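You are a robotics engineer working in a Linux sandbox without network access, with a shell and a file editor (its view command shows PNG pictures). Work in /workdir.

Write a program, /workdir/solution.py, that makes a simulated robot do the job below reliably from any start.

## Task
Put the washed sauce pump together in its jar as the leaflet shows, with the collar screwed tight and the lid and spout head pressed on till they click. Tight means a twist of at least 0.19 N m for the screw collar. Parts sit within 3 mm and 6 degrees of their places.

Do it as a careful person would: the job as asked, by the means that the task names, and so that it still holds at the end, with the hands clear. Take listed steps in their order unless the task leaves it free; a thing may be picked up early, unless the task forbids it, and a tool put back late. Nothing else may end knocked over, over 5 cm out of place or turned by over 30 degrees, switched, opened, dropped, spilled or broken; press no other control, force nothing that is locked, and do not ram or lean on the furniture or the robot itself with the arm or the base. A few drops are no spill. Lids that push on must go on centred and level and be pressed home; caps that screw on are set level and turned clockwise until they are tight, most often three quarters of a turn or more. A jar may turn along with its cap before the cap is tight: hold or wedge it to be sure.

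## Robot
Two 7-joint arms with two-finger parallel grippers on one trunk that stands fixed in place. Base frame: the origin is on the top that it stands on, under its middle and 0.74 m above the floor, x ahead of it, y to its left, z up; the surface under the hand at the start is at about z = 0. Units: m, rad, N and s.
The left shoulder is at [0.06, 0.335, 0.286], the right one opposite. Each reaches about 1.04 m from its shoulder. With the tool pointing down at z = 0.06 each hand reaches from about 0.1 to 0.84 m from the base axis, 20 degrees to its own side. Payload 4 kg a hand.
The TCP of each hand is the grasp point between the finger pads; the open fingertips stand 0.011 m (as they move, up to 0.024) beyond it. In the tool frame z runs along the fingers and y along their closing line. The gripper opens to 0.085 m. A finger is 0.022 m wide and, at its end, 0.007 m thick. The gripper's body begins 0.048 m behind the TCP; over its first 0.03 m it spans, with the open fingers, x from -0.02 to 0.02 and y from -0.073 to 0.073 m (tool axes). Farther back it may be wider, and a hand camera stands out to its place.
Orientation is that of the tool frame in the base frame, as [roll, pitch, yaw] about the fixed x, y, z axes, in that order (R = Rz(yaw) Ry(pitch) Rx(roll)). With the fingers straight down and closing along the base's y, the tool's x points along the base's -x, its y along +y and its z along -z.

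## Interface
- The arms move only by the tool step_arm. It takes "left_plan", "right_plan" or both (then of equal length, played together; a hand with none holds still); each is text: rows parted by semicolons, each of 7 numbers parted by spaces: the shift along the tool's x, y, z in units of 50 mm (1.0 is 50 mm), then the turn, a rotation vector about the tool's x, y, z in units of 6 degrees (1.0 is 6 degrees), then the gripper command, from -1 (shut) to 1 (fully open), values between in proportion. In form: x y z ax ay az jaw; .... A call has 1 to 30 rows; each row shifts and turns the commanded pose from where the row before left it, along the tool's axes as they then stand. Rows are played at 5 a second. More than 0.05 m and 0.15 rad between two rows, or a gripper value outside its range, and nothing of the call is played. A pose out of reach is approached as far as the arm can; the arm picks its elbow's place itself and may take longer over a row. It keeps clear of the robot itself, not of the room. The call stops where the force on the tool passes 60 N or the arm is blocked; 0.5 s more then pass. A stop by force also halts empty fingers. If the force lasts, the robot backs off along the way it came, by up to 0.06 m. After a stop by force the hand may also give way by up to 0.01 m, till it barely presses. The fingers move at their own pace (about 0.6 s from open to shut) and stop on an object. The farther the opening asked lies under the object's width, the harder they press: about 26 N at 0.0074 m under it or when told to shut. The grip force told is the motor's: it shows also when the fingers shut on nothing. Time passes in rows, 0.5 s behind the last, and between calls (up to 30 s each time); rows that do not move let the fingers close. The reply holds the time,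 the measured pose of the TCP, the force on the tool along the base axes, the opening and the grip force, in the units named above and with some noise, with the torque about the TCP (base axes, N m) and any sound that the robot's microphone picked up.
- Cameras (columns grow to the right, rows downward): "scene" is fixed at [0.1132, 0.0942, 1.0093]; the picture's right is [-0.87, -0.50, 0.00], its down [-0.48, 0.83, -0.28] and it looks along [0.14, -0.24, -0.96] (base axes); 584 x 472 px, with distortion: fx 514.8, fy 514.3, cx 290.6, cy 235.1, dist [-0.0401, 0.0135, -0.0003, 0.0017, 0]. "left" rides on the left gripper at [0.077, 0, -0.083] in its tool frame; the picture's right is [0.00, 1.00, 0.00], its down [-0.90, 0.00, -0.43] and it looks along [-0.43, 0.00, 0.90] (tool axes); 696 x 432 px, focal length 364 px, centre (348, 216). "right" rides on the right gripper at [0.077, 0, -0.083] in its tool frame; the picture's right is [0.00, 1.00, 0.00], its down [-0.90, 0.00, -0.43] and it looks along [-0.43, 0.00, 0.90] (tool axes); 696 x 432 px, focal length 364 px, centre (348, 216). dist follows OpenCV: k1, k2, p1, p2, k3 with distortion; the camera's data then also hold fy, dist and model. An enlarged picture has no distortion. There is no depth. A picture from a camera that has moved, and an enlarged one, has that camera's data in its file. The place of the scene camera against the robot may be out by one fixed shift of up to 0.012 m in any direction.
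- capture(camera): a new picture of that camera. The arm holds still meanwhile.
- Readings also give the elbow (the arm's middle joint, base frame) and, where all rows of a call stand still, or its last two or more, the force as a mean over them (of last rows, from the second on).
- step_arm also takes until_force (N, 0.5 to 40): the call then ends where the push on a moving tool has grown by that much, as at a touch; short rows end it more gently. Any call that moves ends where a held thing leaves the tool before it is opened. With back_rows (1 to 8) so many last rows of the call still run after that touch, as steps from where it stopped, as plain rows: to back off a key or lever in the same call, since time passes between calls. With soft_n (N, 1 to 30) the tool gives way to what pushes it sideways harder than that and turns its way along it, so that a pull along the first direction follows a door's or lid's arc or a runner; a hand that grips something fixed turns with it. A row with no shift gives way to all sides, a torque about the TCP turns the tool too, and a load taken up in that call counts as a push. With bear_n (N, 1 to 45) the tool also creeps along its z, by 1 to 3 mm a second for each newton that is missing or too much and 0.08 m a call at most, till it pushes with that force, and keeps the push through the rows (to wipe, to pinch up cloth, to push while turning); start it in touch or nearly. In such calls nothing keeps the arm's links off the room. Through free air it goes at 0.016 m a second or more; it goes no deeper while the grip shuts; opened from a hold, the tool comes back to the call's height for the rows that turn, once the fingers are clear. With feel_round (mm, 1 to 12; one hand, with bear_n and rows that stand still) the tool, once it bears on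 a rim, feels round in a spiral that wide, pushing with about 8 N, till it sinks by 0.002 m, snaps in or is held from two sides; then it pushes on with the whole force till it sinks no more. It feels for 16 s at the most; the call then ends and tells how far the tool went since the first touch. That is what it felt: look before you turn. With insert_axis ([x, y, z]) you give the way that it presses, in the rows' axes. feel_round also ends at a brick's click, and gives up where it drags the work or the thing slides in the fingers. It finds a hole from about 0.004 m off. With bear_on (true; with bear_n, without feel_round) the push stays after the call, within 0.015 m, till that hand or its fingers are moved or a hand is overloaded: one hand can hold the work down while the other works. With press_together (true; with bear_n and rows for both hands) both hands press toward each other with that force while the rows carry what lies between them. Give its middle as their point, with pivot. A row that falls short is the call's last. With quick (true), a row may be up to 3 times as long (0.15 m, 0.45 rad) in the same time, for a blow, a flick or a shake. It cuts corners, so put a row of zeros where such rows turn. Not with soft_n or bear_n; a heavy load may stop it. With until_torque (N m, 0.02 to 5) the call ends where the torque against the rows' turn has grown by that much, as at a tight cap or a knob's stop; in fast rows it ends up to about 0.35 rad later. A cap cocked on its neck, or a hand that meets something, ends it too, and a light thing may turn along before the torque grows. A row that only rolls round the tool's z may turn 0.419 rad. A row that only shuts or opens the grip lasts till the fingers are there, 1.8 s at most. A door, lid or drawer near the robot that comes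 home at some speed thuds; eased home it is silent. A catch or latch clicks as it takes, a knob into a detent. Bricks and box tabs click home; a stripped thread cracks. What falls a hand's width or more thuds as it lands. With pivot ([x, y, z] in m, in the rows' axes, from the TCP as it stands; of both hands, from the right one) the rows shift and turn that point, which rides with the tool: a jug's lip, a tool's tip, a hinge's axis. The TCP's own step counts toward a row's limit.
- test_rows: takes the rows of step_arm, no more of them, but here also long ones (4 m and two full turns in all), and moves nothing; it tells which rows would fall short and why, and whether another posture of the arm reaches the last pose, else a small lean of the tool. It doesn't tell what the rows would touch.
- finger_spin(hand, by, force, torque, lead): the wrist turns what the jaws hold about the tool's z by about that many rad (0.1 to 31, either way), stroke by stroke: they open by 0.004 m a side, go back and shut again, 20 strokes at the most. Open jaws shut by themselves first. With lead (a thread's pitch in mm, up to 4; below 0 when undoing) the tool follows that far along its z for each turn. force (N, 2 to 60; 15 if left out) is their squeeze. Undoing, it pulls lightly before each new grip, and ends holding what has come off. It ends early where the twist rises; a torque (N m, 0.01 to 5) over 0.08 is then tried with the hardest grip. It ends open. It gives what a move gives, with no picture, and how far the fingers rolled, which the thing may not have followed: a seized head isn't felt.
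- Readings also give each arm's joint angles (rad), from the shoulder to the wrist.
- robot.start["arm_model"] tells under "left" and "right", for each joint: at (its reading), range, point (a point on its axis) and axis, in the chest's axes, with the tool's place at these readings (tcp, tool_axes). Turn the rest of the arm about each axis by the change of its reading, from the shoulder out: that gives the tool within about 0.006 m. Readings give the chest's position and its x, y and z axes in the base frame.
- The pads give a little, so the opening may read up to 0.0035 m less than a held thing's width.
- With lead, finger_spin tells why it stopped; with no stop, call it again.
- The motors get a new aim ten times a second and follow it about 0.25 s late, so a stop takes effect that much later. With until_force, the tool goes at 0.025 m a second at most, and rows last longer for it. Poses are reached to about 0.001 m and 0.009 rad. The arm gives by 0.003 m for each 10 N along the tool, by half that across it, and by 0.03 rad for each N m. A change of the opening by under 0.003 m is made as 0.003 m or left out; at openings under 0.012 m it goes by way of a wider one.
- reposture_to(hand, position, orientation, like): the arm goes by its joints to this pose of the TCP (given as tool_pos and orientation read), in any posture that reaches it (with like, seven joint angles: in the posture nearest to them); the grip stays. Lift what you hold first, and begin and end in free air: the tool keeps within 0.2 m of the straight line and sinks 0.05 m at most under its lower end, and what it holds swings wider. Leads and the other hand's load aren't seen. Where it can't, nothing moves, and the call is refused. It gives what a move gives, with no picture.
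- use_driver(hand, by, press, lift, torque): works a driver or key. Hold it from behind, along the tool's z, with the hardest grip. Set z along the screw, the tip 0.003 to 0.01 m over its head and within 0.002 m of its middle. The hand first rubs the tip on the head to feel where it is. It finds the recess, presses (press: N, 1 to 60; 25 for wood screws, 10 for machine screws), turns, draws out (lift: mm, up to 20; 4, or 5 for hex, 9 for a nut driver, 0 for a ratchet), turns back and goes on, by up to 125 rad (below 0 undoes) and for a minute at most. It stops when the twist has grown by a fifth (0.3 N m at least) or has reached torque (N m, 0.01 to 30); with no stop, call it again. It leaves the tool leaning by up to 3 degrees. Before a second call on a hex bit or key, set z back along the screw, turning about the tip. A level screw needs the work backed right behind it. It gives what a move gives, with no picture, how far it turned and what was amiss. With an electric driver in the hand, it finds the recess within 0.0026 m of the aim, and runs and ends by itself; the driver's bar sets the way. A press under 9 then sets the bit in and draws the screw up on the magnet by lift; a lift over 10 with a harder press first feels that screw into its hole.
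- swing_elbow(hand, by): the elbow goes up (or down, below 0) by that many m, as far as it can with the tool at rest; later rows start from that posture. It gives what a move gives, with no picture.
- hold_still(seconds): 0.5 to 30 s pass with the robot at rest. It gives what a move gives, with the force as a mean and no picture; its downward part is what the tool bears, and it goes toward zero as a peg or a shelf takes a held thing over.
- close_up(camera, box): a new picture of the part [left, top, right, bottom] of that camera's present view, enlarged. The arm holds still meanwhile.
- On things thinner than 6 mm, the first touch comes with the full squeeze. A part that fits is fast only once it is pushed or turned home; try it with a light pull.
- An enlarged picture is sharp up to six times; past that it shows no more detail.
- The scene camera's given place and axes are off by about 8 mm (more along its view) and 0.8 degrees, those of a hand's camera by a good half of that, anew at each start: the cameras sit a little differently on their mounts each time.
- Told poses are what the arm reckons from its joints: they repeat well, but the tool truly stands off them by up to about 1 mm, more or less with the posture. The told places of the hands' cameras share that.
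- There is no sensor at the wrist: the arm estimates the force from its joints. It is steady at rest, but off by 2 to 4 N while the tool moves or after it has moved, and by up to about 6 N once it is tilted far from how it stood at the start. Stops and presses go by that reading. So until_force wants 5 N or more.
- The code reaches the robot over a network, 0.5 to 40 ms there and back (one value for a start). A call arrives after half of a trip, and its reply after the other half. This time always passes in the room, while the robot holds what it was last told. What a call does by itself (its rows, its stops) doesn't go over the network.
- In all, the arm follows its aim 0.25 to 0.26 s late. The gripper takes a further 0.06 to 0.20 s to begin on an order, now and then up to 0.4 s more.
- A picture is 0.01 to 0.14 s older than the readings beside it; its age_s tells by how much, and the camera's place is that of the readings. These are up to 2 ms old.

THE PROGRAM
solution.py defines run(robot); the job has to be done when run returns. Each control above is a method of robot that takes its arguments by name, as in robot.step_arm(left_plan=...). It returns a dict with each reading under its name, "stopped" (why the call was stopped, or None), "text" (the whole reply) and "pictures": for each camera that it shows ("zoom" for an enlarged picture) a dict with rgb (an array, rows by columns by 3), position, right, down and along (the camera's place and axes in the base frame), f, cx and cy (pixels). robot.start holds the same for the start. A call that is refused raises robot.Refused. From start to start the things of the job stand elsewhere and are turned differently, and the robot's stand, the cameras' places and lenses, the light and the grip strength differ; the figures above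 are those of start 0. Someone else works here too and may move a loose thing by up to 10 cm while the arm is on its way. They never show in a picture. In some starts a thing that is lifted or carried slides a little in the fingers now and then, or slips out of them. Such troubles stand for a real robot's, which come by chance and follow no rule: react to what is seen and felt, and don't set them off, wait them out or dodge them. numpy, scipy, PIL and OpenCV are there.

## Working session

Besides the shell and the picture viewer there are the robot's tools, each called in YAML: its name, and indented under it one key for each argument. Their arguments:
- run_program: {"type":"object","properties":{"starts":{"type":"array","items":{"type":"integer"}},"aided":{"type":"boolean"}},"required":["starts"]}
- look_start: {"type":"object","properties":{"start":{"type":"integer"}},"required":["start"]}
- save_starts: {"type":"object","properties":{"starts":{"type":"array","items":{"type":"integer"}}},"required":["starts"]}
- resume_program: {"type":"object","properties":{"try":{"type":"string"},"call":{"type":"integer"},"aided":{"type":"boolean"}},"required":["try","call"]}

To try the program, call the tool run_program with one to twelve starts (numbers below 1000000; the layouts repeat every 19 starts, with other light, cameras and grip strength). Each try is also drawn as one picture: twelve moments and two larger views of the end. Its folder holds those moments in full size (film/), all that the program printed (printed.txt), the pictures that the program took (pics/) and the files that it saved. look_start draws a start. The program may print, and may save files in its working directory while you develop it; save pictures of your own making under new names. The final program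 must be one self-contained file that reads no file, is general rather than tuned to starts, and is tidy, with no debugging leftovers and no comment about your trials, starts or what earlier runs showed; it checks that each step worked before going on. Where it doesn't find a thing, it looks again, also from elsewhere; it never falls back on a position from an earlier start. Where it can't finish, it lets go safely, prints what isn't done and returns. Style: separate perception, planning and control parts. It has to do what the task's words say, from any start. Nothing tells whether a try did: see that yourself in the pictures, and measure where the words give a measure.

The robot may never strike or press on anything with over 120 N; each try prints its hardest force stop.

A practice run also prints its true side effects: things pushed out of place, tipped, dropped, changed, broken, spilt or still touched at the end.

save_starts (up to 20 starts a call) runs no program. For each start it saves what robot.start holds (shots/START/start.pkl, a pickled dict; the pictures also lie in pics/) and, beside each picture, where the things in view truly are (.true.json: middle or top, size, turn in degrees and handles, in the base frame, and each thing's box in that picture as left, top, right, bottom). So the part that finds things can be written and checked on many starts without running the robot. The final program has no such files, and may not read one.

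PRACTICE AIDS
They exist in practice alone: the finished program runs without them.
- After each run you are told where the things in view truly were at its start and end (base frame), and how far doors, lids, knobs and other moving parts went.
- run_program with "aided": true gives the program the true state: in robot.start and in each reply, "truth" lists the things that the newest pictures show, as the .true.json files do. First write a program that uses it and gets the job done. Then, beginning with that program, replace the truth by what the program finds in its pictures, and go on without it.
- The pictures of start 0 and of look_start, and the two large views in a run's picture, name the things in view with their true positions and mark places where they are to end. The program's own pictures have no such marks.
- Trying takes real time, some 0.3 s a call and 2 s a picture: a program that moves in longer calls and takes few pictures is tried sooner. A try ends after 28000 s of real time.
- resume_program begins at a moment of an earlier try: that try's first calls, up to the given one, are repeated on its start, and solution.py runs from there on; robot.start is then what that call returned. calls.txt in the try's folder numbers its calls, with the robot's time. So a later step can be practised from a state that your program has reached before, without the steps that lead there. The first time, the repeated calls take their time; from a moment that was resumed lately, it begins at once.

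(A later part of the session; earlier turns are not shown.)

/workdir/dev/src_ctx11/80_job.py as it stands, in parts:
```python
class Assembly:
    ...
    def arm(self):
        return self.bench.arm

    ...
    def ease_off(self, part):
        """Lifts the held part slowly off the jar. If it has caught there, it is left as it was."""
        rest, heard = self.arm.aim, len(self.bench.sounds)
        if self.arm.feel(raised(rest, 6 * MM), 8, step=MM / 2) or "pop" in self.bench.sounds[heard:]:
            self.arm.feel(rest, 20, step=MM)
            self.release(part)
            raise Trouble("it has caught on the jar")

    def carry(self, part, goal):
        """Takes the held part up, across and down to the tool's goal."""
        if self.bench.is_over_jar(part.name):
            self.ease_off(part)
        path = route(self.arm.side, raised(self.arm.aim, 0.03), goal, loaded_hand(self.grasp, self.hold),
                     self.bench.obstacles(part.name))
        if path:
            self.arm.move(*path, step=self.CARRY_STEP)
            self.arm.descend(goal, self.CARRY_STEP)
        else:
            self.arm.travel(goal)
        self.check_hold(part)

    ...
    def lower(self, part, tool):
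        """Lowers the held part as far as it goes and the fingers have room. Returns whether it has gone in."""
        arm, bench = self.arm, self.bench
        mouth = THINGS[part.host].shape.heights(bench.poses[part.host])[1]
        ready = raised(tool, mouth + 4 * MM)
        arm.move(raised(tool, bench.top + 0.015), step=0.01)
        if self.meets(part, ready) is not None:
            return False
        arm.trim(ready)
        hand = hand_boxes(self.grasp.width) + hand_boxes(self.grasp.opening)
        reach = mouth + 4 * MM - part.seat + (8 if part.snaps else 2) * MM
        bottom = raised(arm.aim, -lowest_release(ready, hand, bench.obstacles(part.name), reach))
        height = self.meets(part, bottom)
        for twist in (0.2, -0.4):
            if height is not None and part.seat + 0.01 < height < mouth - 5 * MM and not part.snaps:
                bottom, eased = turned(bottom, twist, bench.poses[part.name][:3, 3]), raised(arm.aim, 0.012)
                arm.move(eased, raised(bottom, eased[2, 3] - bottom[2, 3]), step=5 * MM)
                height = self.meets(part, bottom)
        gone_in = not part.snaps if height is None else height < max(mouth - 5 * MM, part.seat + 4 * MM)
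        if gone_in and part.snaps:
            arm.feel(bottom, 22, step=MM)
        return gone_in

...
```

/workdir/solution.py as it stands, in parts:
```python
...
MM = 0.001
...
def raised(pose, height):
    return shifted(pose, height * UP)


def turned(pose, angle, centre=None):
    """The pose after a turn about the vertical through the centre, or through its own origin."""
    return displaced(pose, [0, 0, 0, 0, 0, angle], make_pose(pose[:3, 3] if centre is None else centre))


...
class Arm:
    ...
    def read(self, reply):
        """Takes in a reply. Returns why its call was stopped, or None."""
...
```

```bash
cd /workdir; python3 - <<'E'
p='src/80_job.py'; s=open(p).read()
old="""                bottom, eased = turned(bottom, twist, bench.poses[part.name][:3, 3]), raised(arm.aim, 0.012)
"""
new="""                self.ease_off(part)
                bottom, eased = turned(bottom, twist, bench.poses[part.name][:3, 3]), raised(arm.aim, 6 * MM)
"""
assert old in s
open(p,'w').write(s.replace(old,new))
E
python3 dev/build.py; cp solution.py dev/solution_v6.py; diff dev/solution_v5.py solution.py
```

```text
2043 lines
1904c1904,1905
<                 bottom, eased = turned(bottom, twist, bench.poses[part.name][:3, 3]), raised(arm.aim, 0.012)
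---
>                 self.ease_off(part)
>                 bottom, eased = turned(bottom, twist, bench.poses[part.name][:3, 3]), raised(arm.aim, 6 * MM)
```

run_program:
  starts: [183,184,185,186,187,188,189,190,191,192,193,194]

```text
start 183: the program ran to its end; ended at 1124 s after 552 calls; force stops 0; side effects: none; picture: runs/061_start183/film.png
truly, at the start (base frame, m): sauce jar middle [0.457, 0.086, 0.05], turned -3.0 degrees; pump barrel middle [0.385, -0.377, 0.061], turned 55.0 degrees; valve ball middle [0.448, -0.327, 0.009], turned 109.0 degrees; pump spring middle [0.319, 0.141, 0.029], turned -136.0 degrees; pump plunger middle [0.293, -0.173, 0.048], turned 34.0 degrees; guide bush middle [0.383, -0.134, 0.009], turned -9.0 degrees; portion ring middle [0.474, -0.116, 0.008], turned -107.0 degrees; jar lid middle [0.232, 0.274, 0.017], turned -3.0 degrees; screw collar middle [0.307, 0.388, 0.018], turned -167.0 degrees; spout head middle [0.397, 0.241, 0.016], turned -141.0 degrees; leaflet middle [0.665, 0.047, 0.133], turned -88.0 degrees; ball rest middle [0.309, -0.085, 0.01], turned -90.0 degrees
truly, at the end (base frame, m): sauce jar middle [0.457, 0.086, 0.05], turned -3.0 degrees; pump plunger middle [0.458, 0.086, 0.147], turned 33.0 degrees; portion ring middle [0.459, 0.086, 0.16], turned -77.0 degrees; jar lid middle [0.458, 0.086, 0.11], turned -3.0 degrees; screw collar middle [0.458, 0.086, 0.134], turned 169.0 degrees; spout head middle [0.456, 0.05, 0.197], turned -3.0 degrees
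The lid is in.
The barrel is in.
The ball is in.
The spring is in.
The plunger is in.
The bush is in.
The collar is in.
The ring is in.
The spout is in.

start 184: the program ran to its end; ended at 1148 s after 561 calls; force stops 0; side effects: none; picture: runs/061_start184/film.png
truly, at the start (base frame, m): sauce jar middle [0.421, 0.108, 0.05], turned -24.0 degrees; pump barrel middle [0.545, -0.114, 0.061], turned 156.0 degrees; valve ball middle [0.511, 0.245, 0.009], turned 27.0 degrees; pump spring middle [0.232, 0.082, 0.029], turned 15.0 degrees; pump plunger middle [0.53, -0.181, 0.048], turned -174.0 degrees; portion ring middle [0.395, -0.182, 0.008], turned -153.0 degrees; jar lid middle [0.345, 0.299, 0.017], turned -87.0 degrees; screw collar middle [0.211, 0.404, 0.018], turned -10.0 degrees; spout head middle [0.399, 0.436, 0.016], turned -132.0 degrees; ball rest middle [0.309, -0.035, 0.01], turned -90.0 degrees; leaflet middle [0.651, 0.202, 0.133], turned -86.0 degrees
truly, at the end (base frame, m): sauce jar middle [0.422, 0.108, 0.05], turned -24.0 degrees; portion ring middle [0.422, 0.107, 0.158], turned -126.0 degrees; jar lid middle [0.422, 0.108, 0.109], turned -114.0 degrees; screw collar middle [0.422, 0.108, 0.132], turned -64.0 degrees; spout head middle [0.408, 0.075, 0.196], turned -24.0 degrees
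The lid is in.
The barrel is in.
The ball is in.
The spring is in.
plunger: stopped in row 7 (right hand): the held thing left the tool; the commanded pose is now the measured one
The plunger is in.
The bush is in.
The collar is in.
The ring is in.
The spout is in.

start 185: the program ran to its end; ended at 1082 s after 539 calls; force stops 0; side effects: none; picture: runs/061_start185/film.png
truly, at the start (base frame, m): sauce jar middle [0.373, 0.006, 0.05], turned -106.0 degrees; pump barrel middle [0.534, -0.05, 0.061], turned -59.0 degrees; valve ball middle [0.26, -0.317, 0.009], turned 60.0 degrees; pump spring middle [0.23, -0.077, 0.029], turned -23.0 degrees; pump plunger middle [0.152, -0.083, 0.048], turned 56.0 degrees; guide bush middle [0.495, -0.302, 0.009], turned 118.0 degrees; portion ring middle [0.363, -0.39, 0.008], turned 131.0 degrees; jar lid middle [0.312, 0.233, 0.017], turned -95.0 degrees; screw collar middle [0.444, 0.402, 0.018], turned 87.0 degrees; spout head middle [0.483, 0.272, 0.016], turned -156.0 degrees; ball rest middle [0.309, -0.135, 0.01], turned -90.0 degrees; leaflet middle [0.688, 0.005, 0.133], turned -90.0 degrees
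truly, at the end (base frame, m): sauce jar middle [0.373, 0.006, 0.05], turned -106.0 degrees; portion ring middle [0.373, 0.006, 0.158], turned -169.0 degrees; jar lid middle [0.373, 0.006, 0.109], turned -105.0 degrees; screw collar middle [0.373, 0.006, 0.132], turned 29.0 degrees; spout head middle [0.339, 0.015, 0.196], turned -106.0 degrees
The lid is in.
The barrel is in.
The ball is in.
The spring is in.
The plunger is in.
The bush is in.
The collar is in.
The ring is in.
The spout is in.

start 186: the program ran to its end; ended at 1157 s after 563 calls; force stops 0; side effects: none; picture: runs/061_start186/film.png
truly, at the start (base frame, m): sauce jar middle [0.289, 0.047, 0.05], turned -177.0 degrees; pump barrel middle [0.339, -0.096, 0.061], turned -116.0 degrees; valve ball middle [0.272, -0.285, 0.009], turned 126.0 degrees; pump spring middle [0.394, -0.301, 0.029], turned -119.0 degrees; pump plunger middle [0.396, -0.247, 0.048], turned 54.0 degrees; guide bush middle [0.422, -0.123, 0.009], turned -12.0 degrees; portion ring middle [0.227, -0.174, 0.008], turned -168.0 degrees; jar lid middle [0.42, 0.35, 0.017], turned 84.0 degrees; screw collar middle [0.233, 0.261, 0.018], turned -3.0 degrees; spout head middle [0.445, 0.067, 0.016], turned 30.0 degrees; leaflet middle [0.619, 0.054, 0.133], turned -87.0 degrees; ball rest middle [0.259, -0.085, 0.01], turned -90.0 degrees
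truly, at the end (base frame, m): sauce jar middle [0.289, 0.047, 0.05], turned -177.0 degrees; pump plunger middle [0.29, 0.048, 0.146], turned 84.0 degrees; portion ring middle [0.29, 0.048, 0.158], turned -139.0 degrees; jar lid middle [0.289, 0.047, 0.109], turned 3.0 degrees; screw collar middle [0.289, 0.047, 0.132], turned -28.0 degrees; spout head middle [0.288, 0.083, 0.196], turned -177.0 degrees
The lid is in.
The barrel is in.
The ball is in.
The spring is in.
The plunger is in.
bush: it is no longer where it was seen
The bush is in.
The collar is in.
The ring is in.
The spout is in.

start 187: the program ran to its end; ended at 1203 s after 591 calls; force stops 0; side effects: none; picture: runs/061_start187/film.png
truly, at the start (base frame, m): sauce jar middle [0.412, 0.029, 0.05], turned -36.0 degrees; pump barrel middle [0.141, 0.025, 0.061], turned -170.0 degrees; valve ball middle [0.452, -0.24, 0.009], turned -103.0 degrees; pump spring middle [0.262, 0.007, 0.029], turned 86.0 degrees; pump plunger middle [0.195, -0.13, 0.048], turned 84.0 degrees; guide bush middle [0.24, -0.353, 0.009], turned 137.0 degrees; portion ring middle [0.437, -0.308, 0.008], turned 47.0 degrees; jar lid middle [0.431, 0.393, 0.017], turned 3.0 degrees; screw collar middle [0.296, 0.236, 0.018], turned 107.0 degrees; spout head middle [0.193, 0.17, 0.016], turned -44.0 degrees; ball rest middle [0.309, -0.135, 0.01], turned -90.0 degrees; leaflet middle [0.649, -0.039, 0.133], turned -93.0 degrees
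truly, at the end (base frame, m): sauce jar middle [0.412, 0.029, 0.05], turned -36.0 degrees; pump plunger middle [0.413, 0.029, 0.146], turned 115.0 degrees; portion ring middle [0.413, 0.029, 0.158], turned 77.0 degrees; jar lid middle [0.413, 0.029, 0.109], turned -35.0 degrees; screw collar middle [0.413, 0.029, 0.132], turned 79.0 degrees; spout head middle [0.392, 0.0, 0.195], turned -36.0 degrees
lid: it is no longer where it was seen
The lid is in.
The barrel is in.
The ball is in.
The spring is in.
The plunger is in.
The bush is in.
The collar is in.
The ring is in.
The spout is in.

start 188: the program ran to its end; ended at 1125 s after 550 calls; force stops 0; side effects: none; picture: runs/061_start188/film.png
truly, at the start (base frame, m): sauce jar middle [0.363, 0.127, 0.05], turned -156.0 degrees; pump barrel middle [0.497, -0.033, 0.061], turned 18.0 degrees; valve ball middle [0.232, 0.195, 0.009], turned -68.0 degrees; pump spring middle [0.35, -0.355, 0.029], turned 26.0 degrees; pump plunger middle [0.386, -0.014, 0.048], turned 35.0 degrees; guide bush middle [0.193, -0.067, 0.009], turned -179.0 degrees; portion ring middle [0.51, 0.08, 0.008], turned 55.0 degrees; jar lid middle [0.465, 0.345, 0.017], turned 170.0 degrees; screw collar middle [0.519, 0.195, 0.018], turned -59.0 degrees; spout head middle [0.202, 0.36, 0.016], turned -56.0 degrees; ball rest middle [0.309, -0.085, 0.01], turned -90.0 degrees; leaflet middle [0.68, 0.04, 0.133], turned -91.0 degrees
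truly, at the end (base frame, m): sauce jar middle [0.363, 0.127, 0.05], turned -156.0 degrees; portion ring middle [0.363, 0.126, 0.158], turned 55.0 degrees; jar lid middle [0.363, 0.127, 0.109], turned 113.0 degrees; screw collar middle [0.363, 0.127, 0.132], turned -84.0 degrees; spout head middle [0.349, 0.16, 0.196], turned -157.0 degrees
The lid is in.
The barrel is in.
The ball is in.
The spring is in.
The plunger is in.
The bush is in.
The collar is in.
The ring is in.
The spout is in.

start 189: the program ran to its end; ended at 1428 s after 668 calls; force stops 0; side effects: none; picture: runs/061_start189/film.png
truly, at the start (base frame, m): sauce jar middle [0.194, -0.018, 0.05], turned 175.0 degrees; pump barrel middle [0.331, -0.27, 0.061], turned -170.0 degrees; valve ball middle [0.352, -0.45, 0.009], turned -37.0 degrees; pump spring middle [0.408, -0.294, 0.029], turned 11.0 degrees; pump plunger middle [0.289, -0.176, 0.048], turned 52.0 degrees; guide bush middle [0.148, -0.275, 0.009], turned -27.0 degrees; portion ring middle [0.266, -0.3, 0.008], turned 130.0 degrees; jar lid middle [0.401, -0.091, 0.017], turned -175.0 degrees; screw collar middle [0.25, 0.176, 0.018], turned -154.0 degrees; spout head middle [0.382, 0.057, 0.016], turned 47.0 degrees; leaflet middle [0.592, -0.079, 0.133], turned -89.0 degrees
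truly, at the end (base frame, m): sauce jar middle [0.194, -0.018, 0.05], turned 175.0 degrees; pump plunger middle [0.194, -0.018, 0.146], turned 82.0 degrees; portion ring middle [0.194, -0.017, 0.158], turned 159.0 degrees; jar lid middle [0.194, -0.018, 0.109], turned 175.0 degrees; screw collar middle [0.194, -0.018, 0.132], turned 172.0 degrees; spout head middle [0.197, 0.018, 0.196], turned 175.0 degrees; ball rest middle [0.259, -0.235, 0.01], turned -90.0 degrees
The lid is in.
barrel: stopped in row 8 (right hand): the held thing left the tool; the commanded pose is now the measured one
The barrel is in.
The ball is in.
The spring is in.
The plunger is in.
The bush is in.
The collar is in.
The ring is in.
The spout is in.

start 190: the program ran to its end; ended at 1231 s after 599 calls; force stops 0; side effects: none; picture: runs/061_start190/film.png
truly, at the start (base frame, m): sauce jar middle [0.41, -0.096, 0.05], turned -88.0 degrees; pump barrel middle [0.349, -0.364, 0.061], turned -33.0 degrees; valve ball middle [0.395, 0.048, 0.009], turned 100.0 degrees; pump spring middle [0.468, -0.237, 0.029], turned -12.0 degrees; pump plunger middle [0.18, -0.252, 0.048], turned 142.0 degrees; guide bush middle [0.191, -0.399, 0.009], turned 133.0 degrees; portion ring middle [0.222, -0.081, 0.008], turned -18.0 degrees; jar lid middle [0.241, 0.066, 0.017], turned -13.0 degrees; screw collar middle [0.415, 0.256, 0.018], turned -153.0 degrees; spout head middle [0.417, 0.107, 0.016], turned -77.0 degrees; ball rest middle [0.309, -0.235, 0.01], turned -90.0 degrees; leaflet middle [0.677, -0.12, 0.133], turned -88.0 degrees
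truly, at the end (base frame, m): sauce jar middle [0.41, -0.096, 0.05], turned -88.0 degrees; pump plunger middle [0.41, -0.097, 0.147], turned 143.0 degrees; portion ring middle [0.409, -0.097, 0.16], turned -49.0 degrees; jar lid middle [0.41, -0.097, 0.11], turned 2.0 degrees; screw collar middle [0.41, -0.097, 0.134], turned -177.0 degrees; spout head middle [0.374, -0.099, 0.197], turned -86.0 degrees; ball rest middle [0.309, -0.235, 0.01], turned -90.0 degrees
lid: it has caught on the jar
The lid is in.
The barrel is in.
The ball is in.
The spring is in.
The plunger is in.
The bush is in.
The collar is in.
The ring is in.
The spout is in.

start 191: the program ran to its end; ended at 1122 s after 554 calls; force stops 0; side effects: none; picture: runs/061_start191/film.png
truly, at the start (base frame, m): sauce jar middle [0.277, 0.047, 0.05], turned 79.0 degrees; pump barrel middle [0.333, -0.242, 0.061], turned -131.0 degrees; valve ball middle [0.544, -0.025, 0.009], turned -121.0 degrees; pump spring middle [0.45, -0.048, 0.029], turned -52.0 degrees; pump plunger middle [0.504, -0.132, 0.048], turned 45.0 degrees; guide bush middle [0.434, -0.154, 0.009], turned 100.0 degrees; portion ring middle [0.342, -0.368, 0.008], turned 117.0 degrees; jar lid middle [0.306, 0.237, 0.017], turned 160.0 degrees; screw collar middle [0.477, 0.02, 0.018], turned 110.0 degrees; spout head middle [0.482, 0.333, 0.016], turned -177.0 degrees; leaflet middle [0.675, 0.035, 0.133], turned -89.0 degrees; ball rest middle [0.309, -0.135, 0.01], turned -90.0 degrees
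truly, at the end (base frame, m): sauce jar middle [0.277, 0.047, 0.05], turned 79.0 degrees; portion ring middle [0.278, 0.046, 0.158], turned 178.0 degrees; jar lid middle [0.277, 0.047, 0.109], turned 170.0 degrees; screw collar middle [0.277, 0.047, 0.132], turned 79.0 degrees; spout head middle [0.313, 0.04, 0.196], turned 80.0 degrees
The lid is in.
The barrel is in.
The ball is in.
The spring is in.
The plunger is in.
The bush is in.
The collar is in.
The ring is in.
The spout is in.

start 192: the program ran to its end; ended at 1098 s after 537 calls; force stops 0; side effects: none; picture: runs/061_start192/film.png
truly, at the start (base frame, m): sauce jar middle [0.368, 0.01, 0.05], turned 172.0 degrees; pump barrel middle [0.377, 0.154, 0.061], turned -26.0 degrees; valve ball middle [0.414, -0.35, 0.009], turned 172.0 degrees; pump spring middle [0.186, -0.04, 0.029], turned 101.0 degrees; pump plunger middle [0.516, -0.112, 0.048], turned 108.0 degrees; guide bush middle [0.381, -0.146, 0.009], turned 136.0 degrees; portion ring middle [0.331, -0.381, 0.008], turned 178.0 degrees; jar lid middle [0.188, 0.2, 0.017], turned -117.0 degrees; screw collar middle [0.361, 0.281, 0.018], turned -106.0 degrees; spout head middle [0.296, 0.43, 0.016], turned 149.0 degrees; leaflet middle [0.67, 0.066, 0.133], turned -94.0 degrees; ball rest middle [0.309, -0.135, 0.01], turned -90.0 degrees
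truly, at the end (base frame, m): sauce jar middle [0.368, 0.01, 0.05], turned 172.0 degrees; portion ring middle [0.368, 0.01, 0.158], turned -123.0 degrees; jar lid middle [0.368, 0.01, 0.109], turned -97.0 degrees; screw collar middle [0.368, 0.01, 0.132], turned -130.0 degrees; spout head middle [0.372, 0.046, 0.196], turned 172.0 degrees
The lid is in.
The barrel is in.
The ball is in.
The spring is in.
The plunger is in.
The bush is in.
The collar is in.
The ring is in.
The spout is in.

start 193: the program ran to its end; ended at 1292 s after 646 calls; force stops 0; side effects: none; picture: runs/061_start193/film.png
truly, at the start (base frame, m): sauce jar middle [0.268, -0.021, 0.05], turned -94.0 degrees; pump barrel middle [0.412, -0.33, 0.061], turned -94.0 degrees; valve ball middle [0.44, 0.031, 0.009], turned -136.0 degrees; pump spring middle [0.185, -0.278, 0.029], turned -121.0 degrees; pump plunger middle [0.432, -0.416, 0.048], turned 85.0 degrees; guide bush middle [0.428, -0.104, 0.009], turned 67.0 degrees; portion ring middle [0.385, -0.222, 0.008], turned -120.0 degrees; jar lid middle [0.241, 0.162, 0.017], turned -106.0 degrees; screw collar middle [0.377, 0.327, 0.018], turned 143.0 degrees; spout head middle [0.422, 0.141, 0.016], turned -100.0 degrees; leaflet middle [0.609, -0.105, 0.133], turned -89.0 degrees; ball rest middle [0.259, -0.185, 0.01], turned -90.0 degrees
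truly, at the end (base frame, m): sauce jar middle [0.268, -0.021, 0.05], turned -94.0 degrees; portion ring middle [0.267, -0.019, 0.158], turned -88.0 degrees; jar lid middle [0.268, -0.021, 0.109], turned -94.0 degrees; screw collar middle [0.268, -0.021, 0.132], turned 92.0 degrees; spout head middle [0.229, -0.016, 0.195], turned -95.0 degrees
The lid is in.
The barrel is in.
The ball is in.
The spring is in.
plunger: stopped in row 16 (right hand): the held thing left the tool; the commanded pose is now the measured one
The plunger is in.
The bush is in.
The collar is in.
The ring is in.
The spout is in.

start 194: the program ran to its end; ended at 1215 s after 592 calls; force stops 0; side effects: none; picture: runs/061_start194/film.png
truly, at the start (base frame, m): sauce jar middle [0.362, 0.089, 0.05], turned 86.0 degrees; pump barrel middle [0.417, -0.105, 0.061], turned 143.0 degrees; valve ball middle [0.291, -0.237, 0.009], turned 178.0 degrees; pump spring middle [0.542, -0.015, 0.029], turned -106.0 degrees; pump plunger middle [0.494, -0.191, 0.048], turned 116.0 degrees; guide bush middle [0.128, -0.061, 0.009], turned 56.0 degrees; portion ring middle [0.393, -0.307, 0.008], turned -178.0 degrees; jar lid middle [0.226, 0.257, 0.017], turned 179.0 degrees; screw collar middle [0.356, 0.32, 0.018], turned 156.0 degrees; spout head middle [0.473, 0.472, 0.016], turned 80.0 degrees; leaflet middle [0.673, 0.103, 0.133], turned -91.0 degrees; ball rest middle [0.309, -0.035, 0.01], turned -90.0 degrees
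truly, at the end (base frame, m): sauce jar middle [0.362, 0.089, 0.05], turned 86.0 degrees; portion ring middle [0.362, 0.089, 0.158], turned -121.0 degrees; jar lid middle [0.362, 0.089, 0.109], turned 176.0 degrees; screw collar middle [0.362, 0.089, 0.132], turned 125.0 degrees; spout head middle [0.397, 0.087, 0.196], turned 87.0 degrees
The lid is in.
The barrel is in.
The ball is in.
The spring is in.
The plunger is in.
The bush is in.
The collar is in.
The ring is in.
The spout is in.
```

```bash
cd /workdir; cmp solution.py dev/solution_v6.py && cmp solution.py runs/061_start194/solution.py && echo same; grep -nE "open\(|pickle|truth|imwrite|\.save\(|TODO|debug|start [0-9]|trial" solution.py; grep -n "print(" solution.py; sed -n 1,30p solution.py; python3 - <<'E'
from PIL import Image, ImageDraw
im=Image.new('RGB',(4*320,3*300))
for i,s in enumerate(range(183,195)):
    p=Image.open(f'runs/061_start{s}/film.png').convert('RGB').crop((72,600,568,1000)).resize((320,258))
    im.paste(p,((i%4)*320,(i//4)*300+20)); ImageDraw.Draw(im).text(((i%4)*320+4,(i//4)*300+4),str(s),fill=(255,255,255))
im.save('dev/tmp_m.png')
E
```

```text
same
1706:                print(f"{part.name}: {trouble}")
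1838:                print(f"It cannot be put back: {trouble}")
2034:            print(f"The {part.name} is in.")
2037:        print(f"Stopped: {reason}. Not put in: {', '.join(missing)}.")
2042:        print(f"The hand is not back in its place: {trouble}")
"""Puts the sauce pump together in its jar, in the order of the leaflet.

First come geometry and the models of the things and the hand, then perception, planning and control.
The job itself comes last. Units are m, rad and N, and poses are 4 x 4 matrices in the base frame.
"""
import re
from copy import copy
from dataclasses import dataclass
from functools import cached_property, lru_cache
from itertools import product

import cv2
import numpy as np
from scipy.optimize import least_squares
from scipy.spatial import cKDTree
from scipy.spatial.transform import Rotation

MM = 0.001
AHEAD, LEFT, UP = np.eye(3)


class Trouble(Exception):
    """A step did not work out; the message says why."""


class DeadEnd(Exception):
    """The job cannot go on; the message says why."""


# ======================================================================================
```

View /workdir/dev/tmp_m.png

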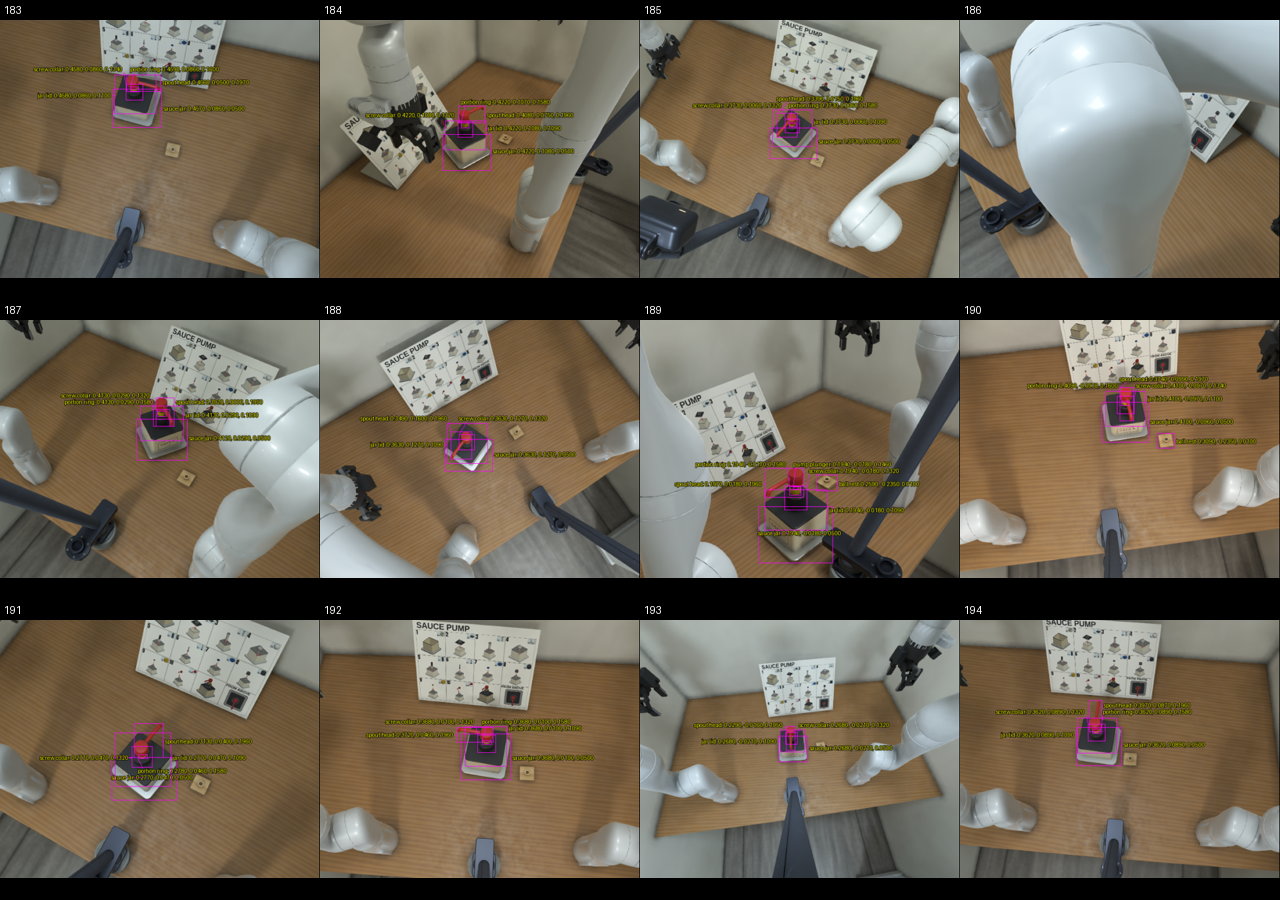

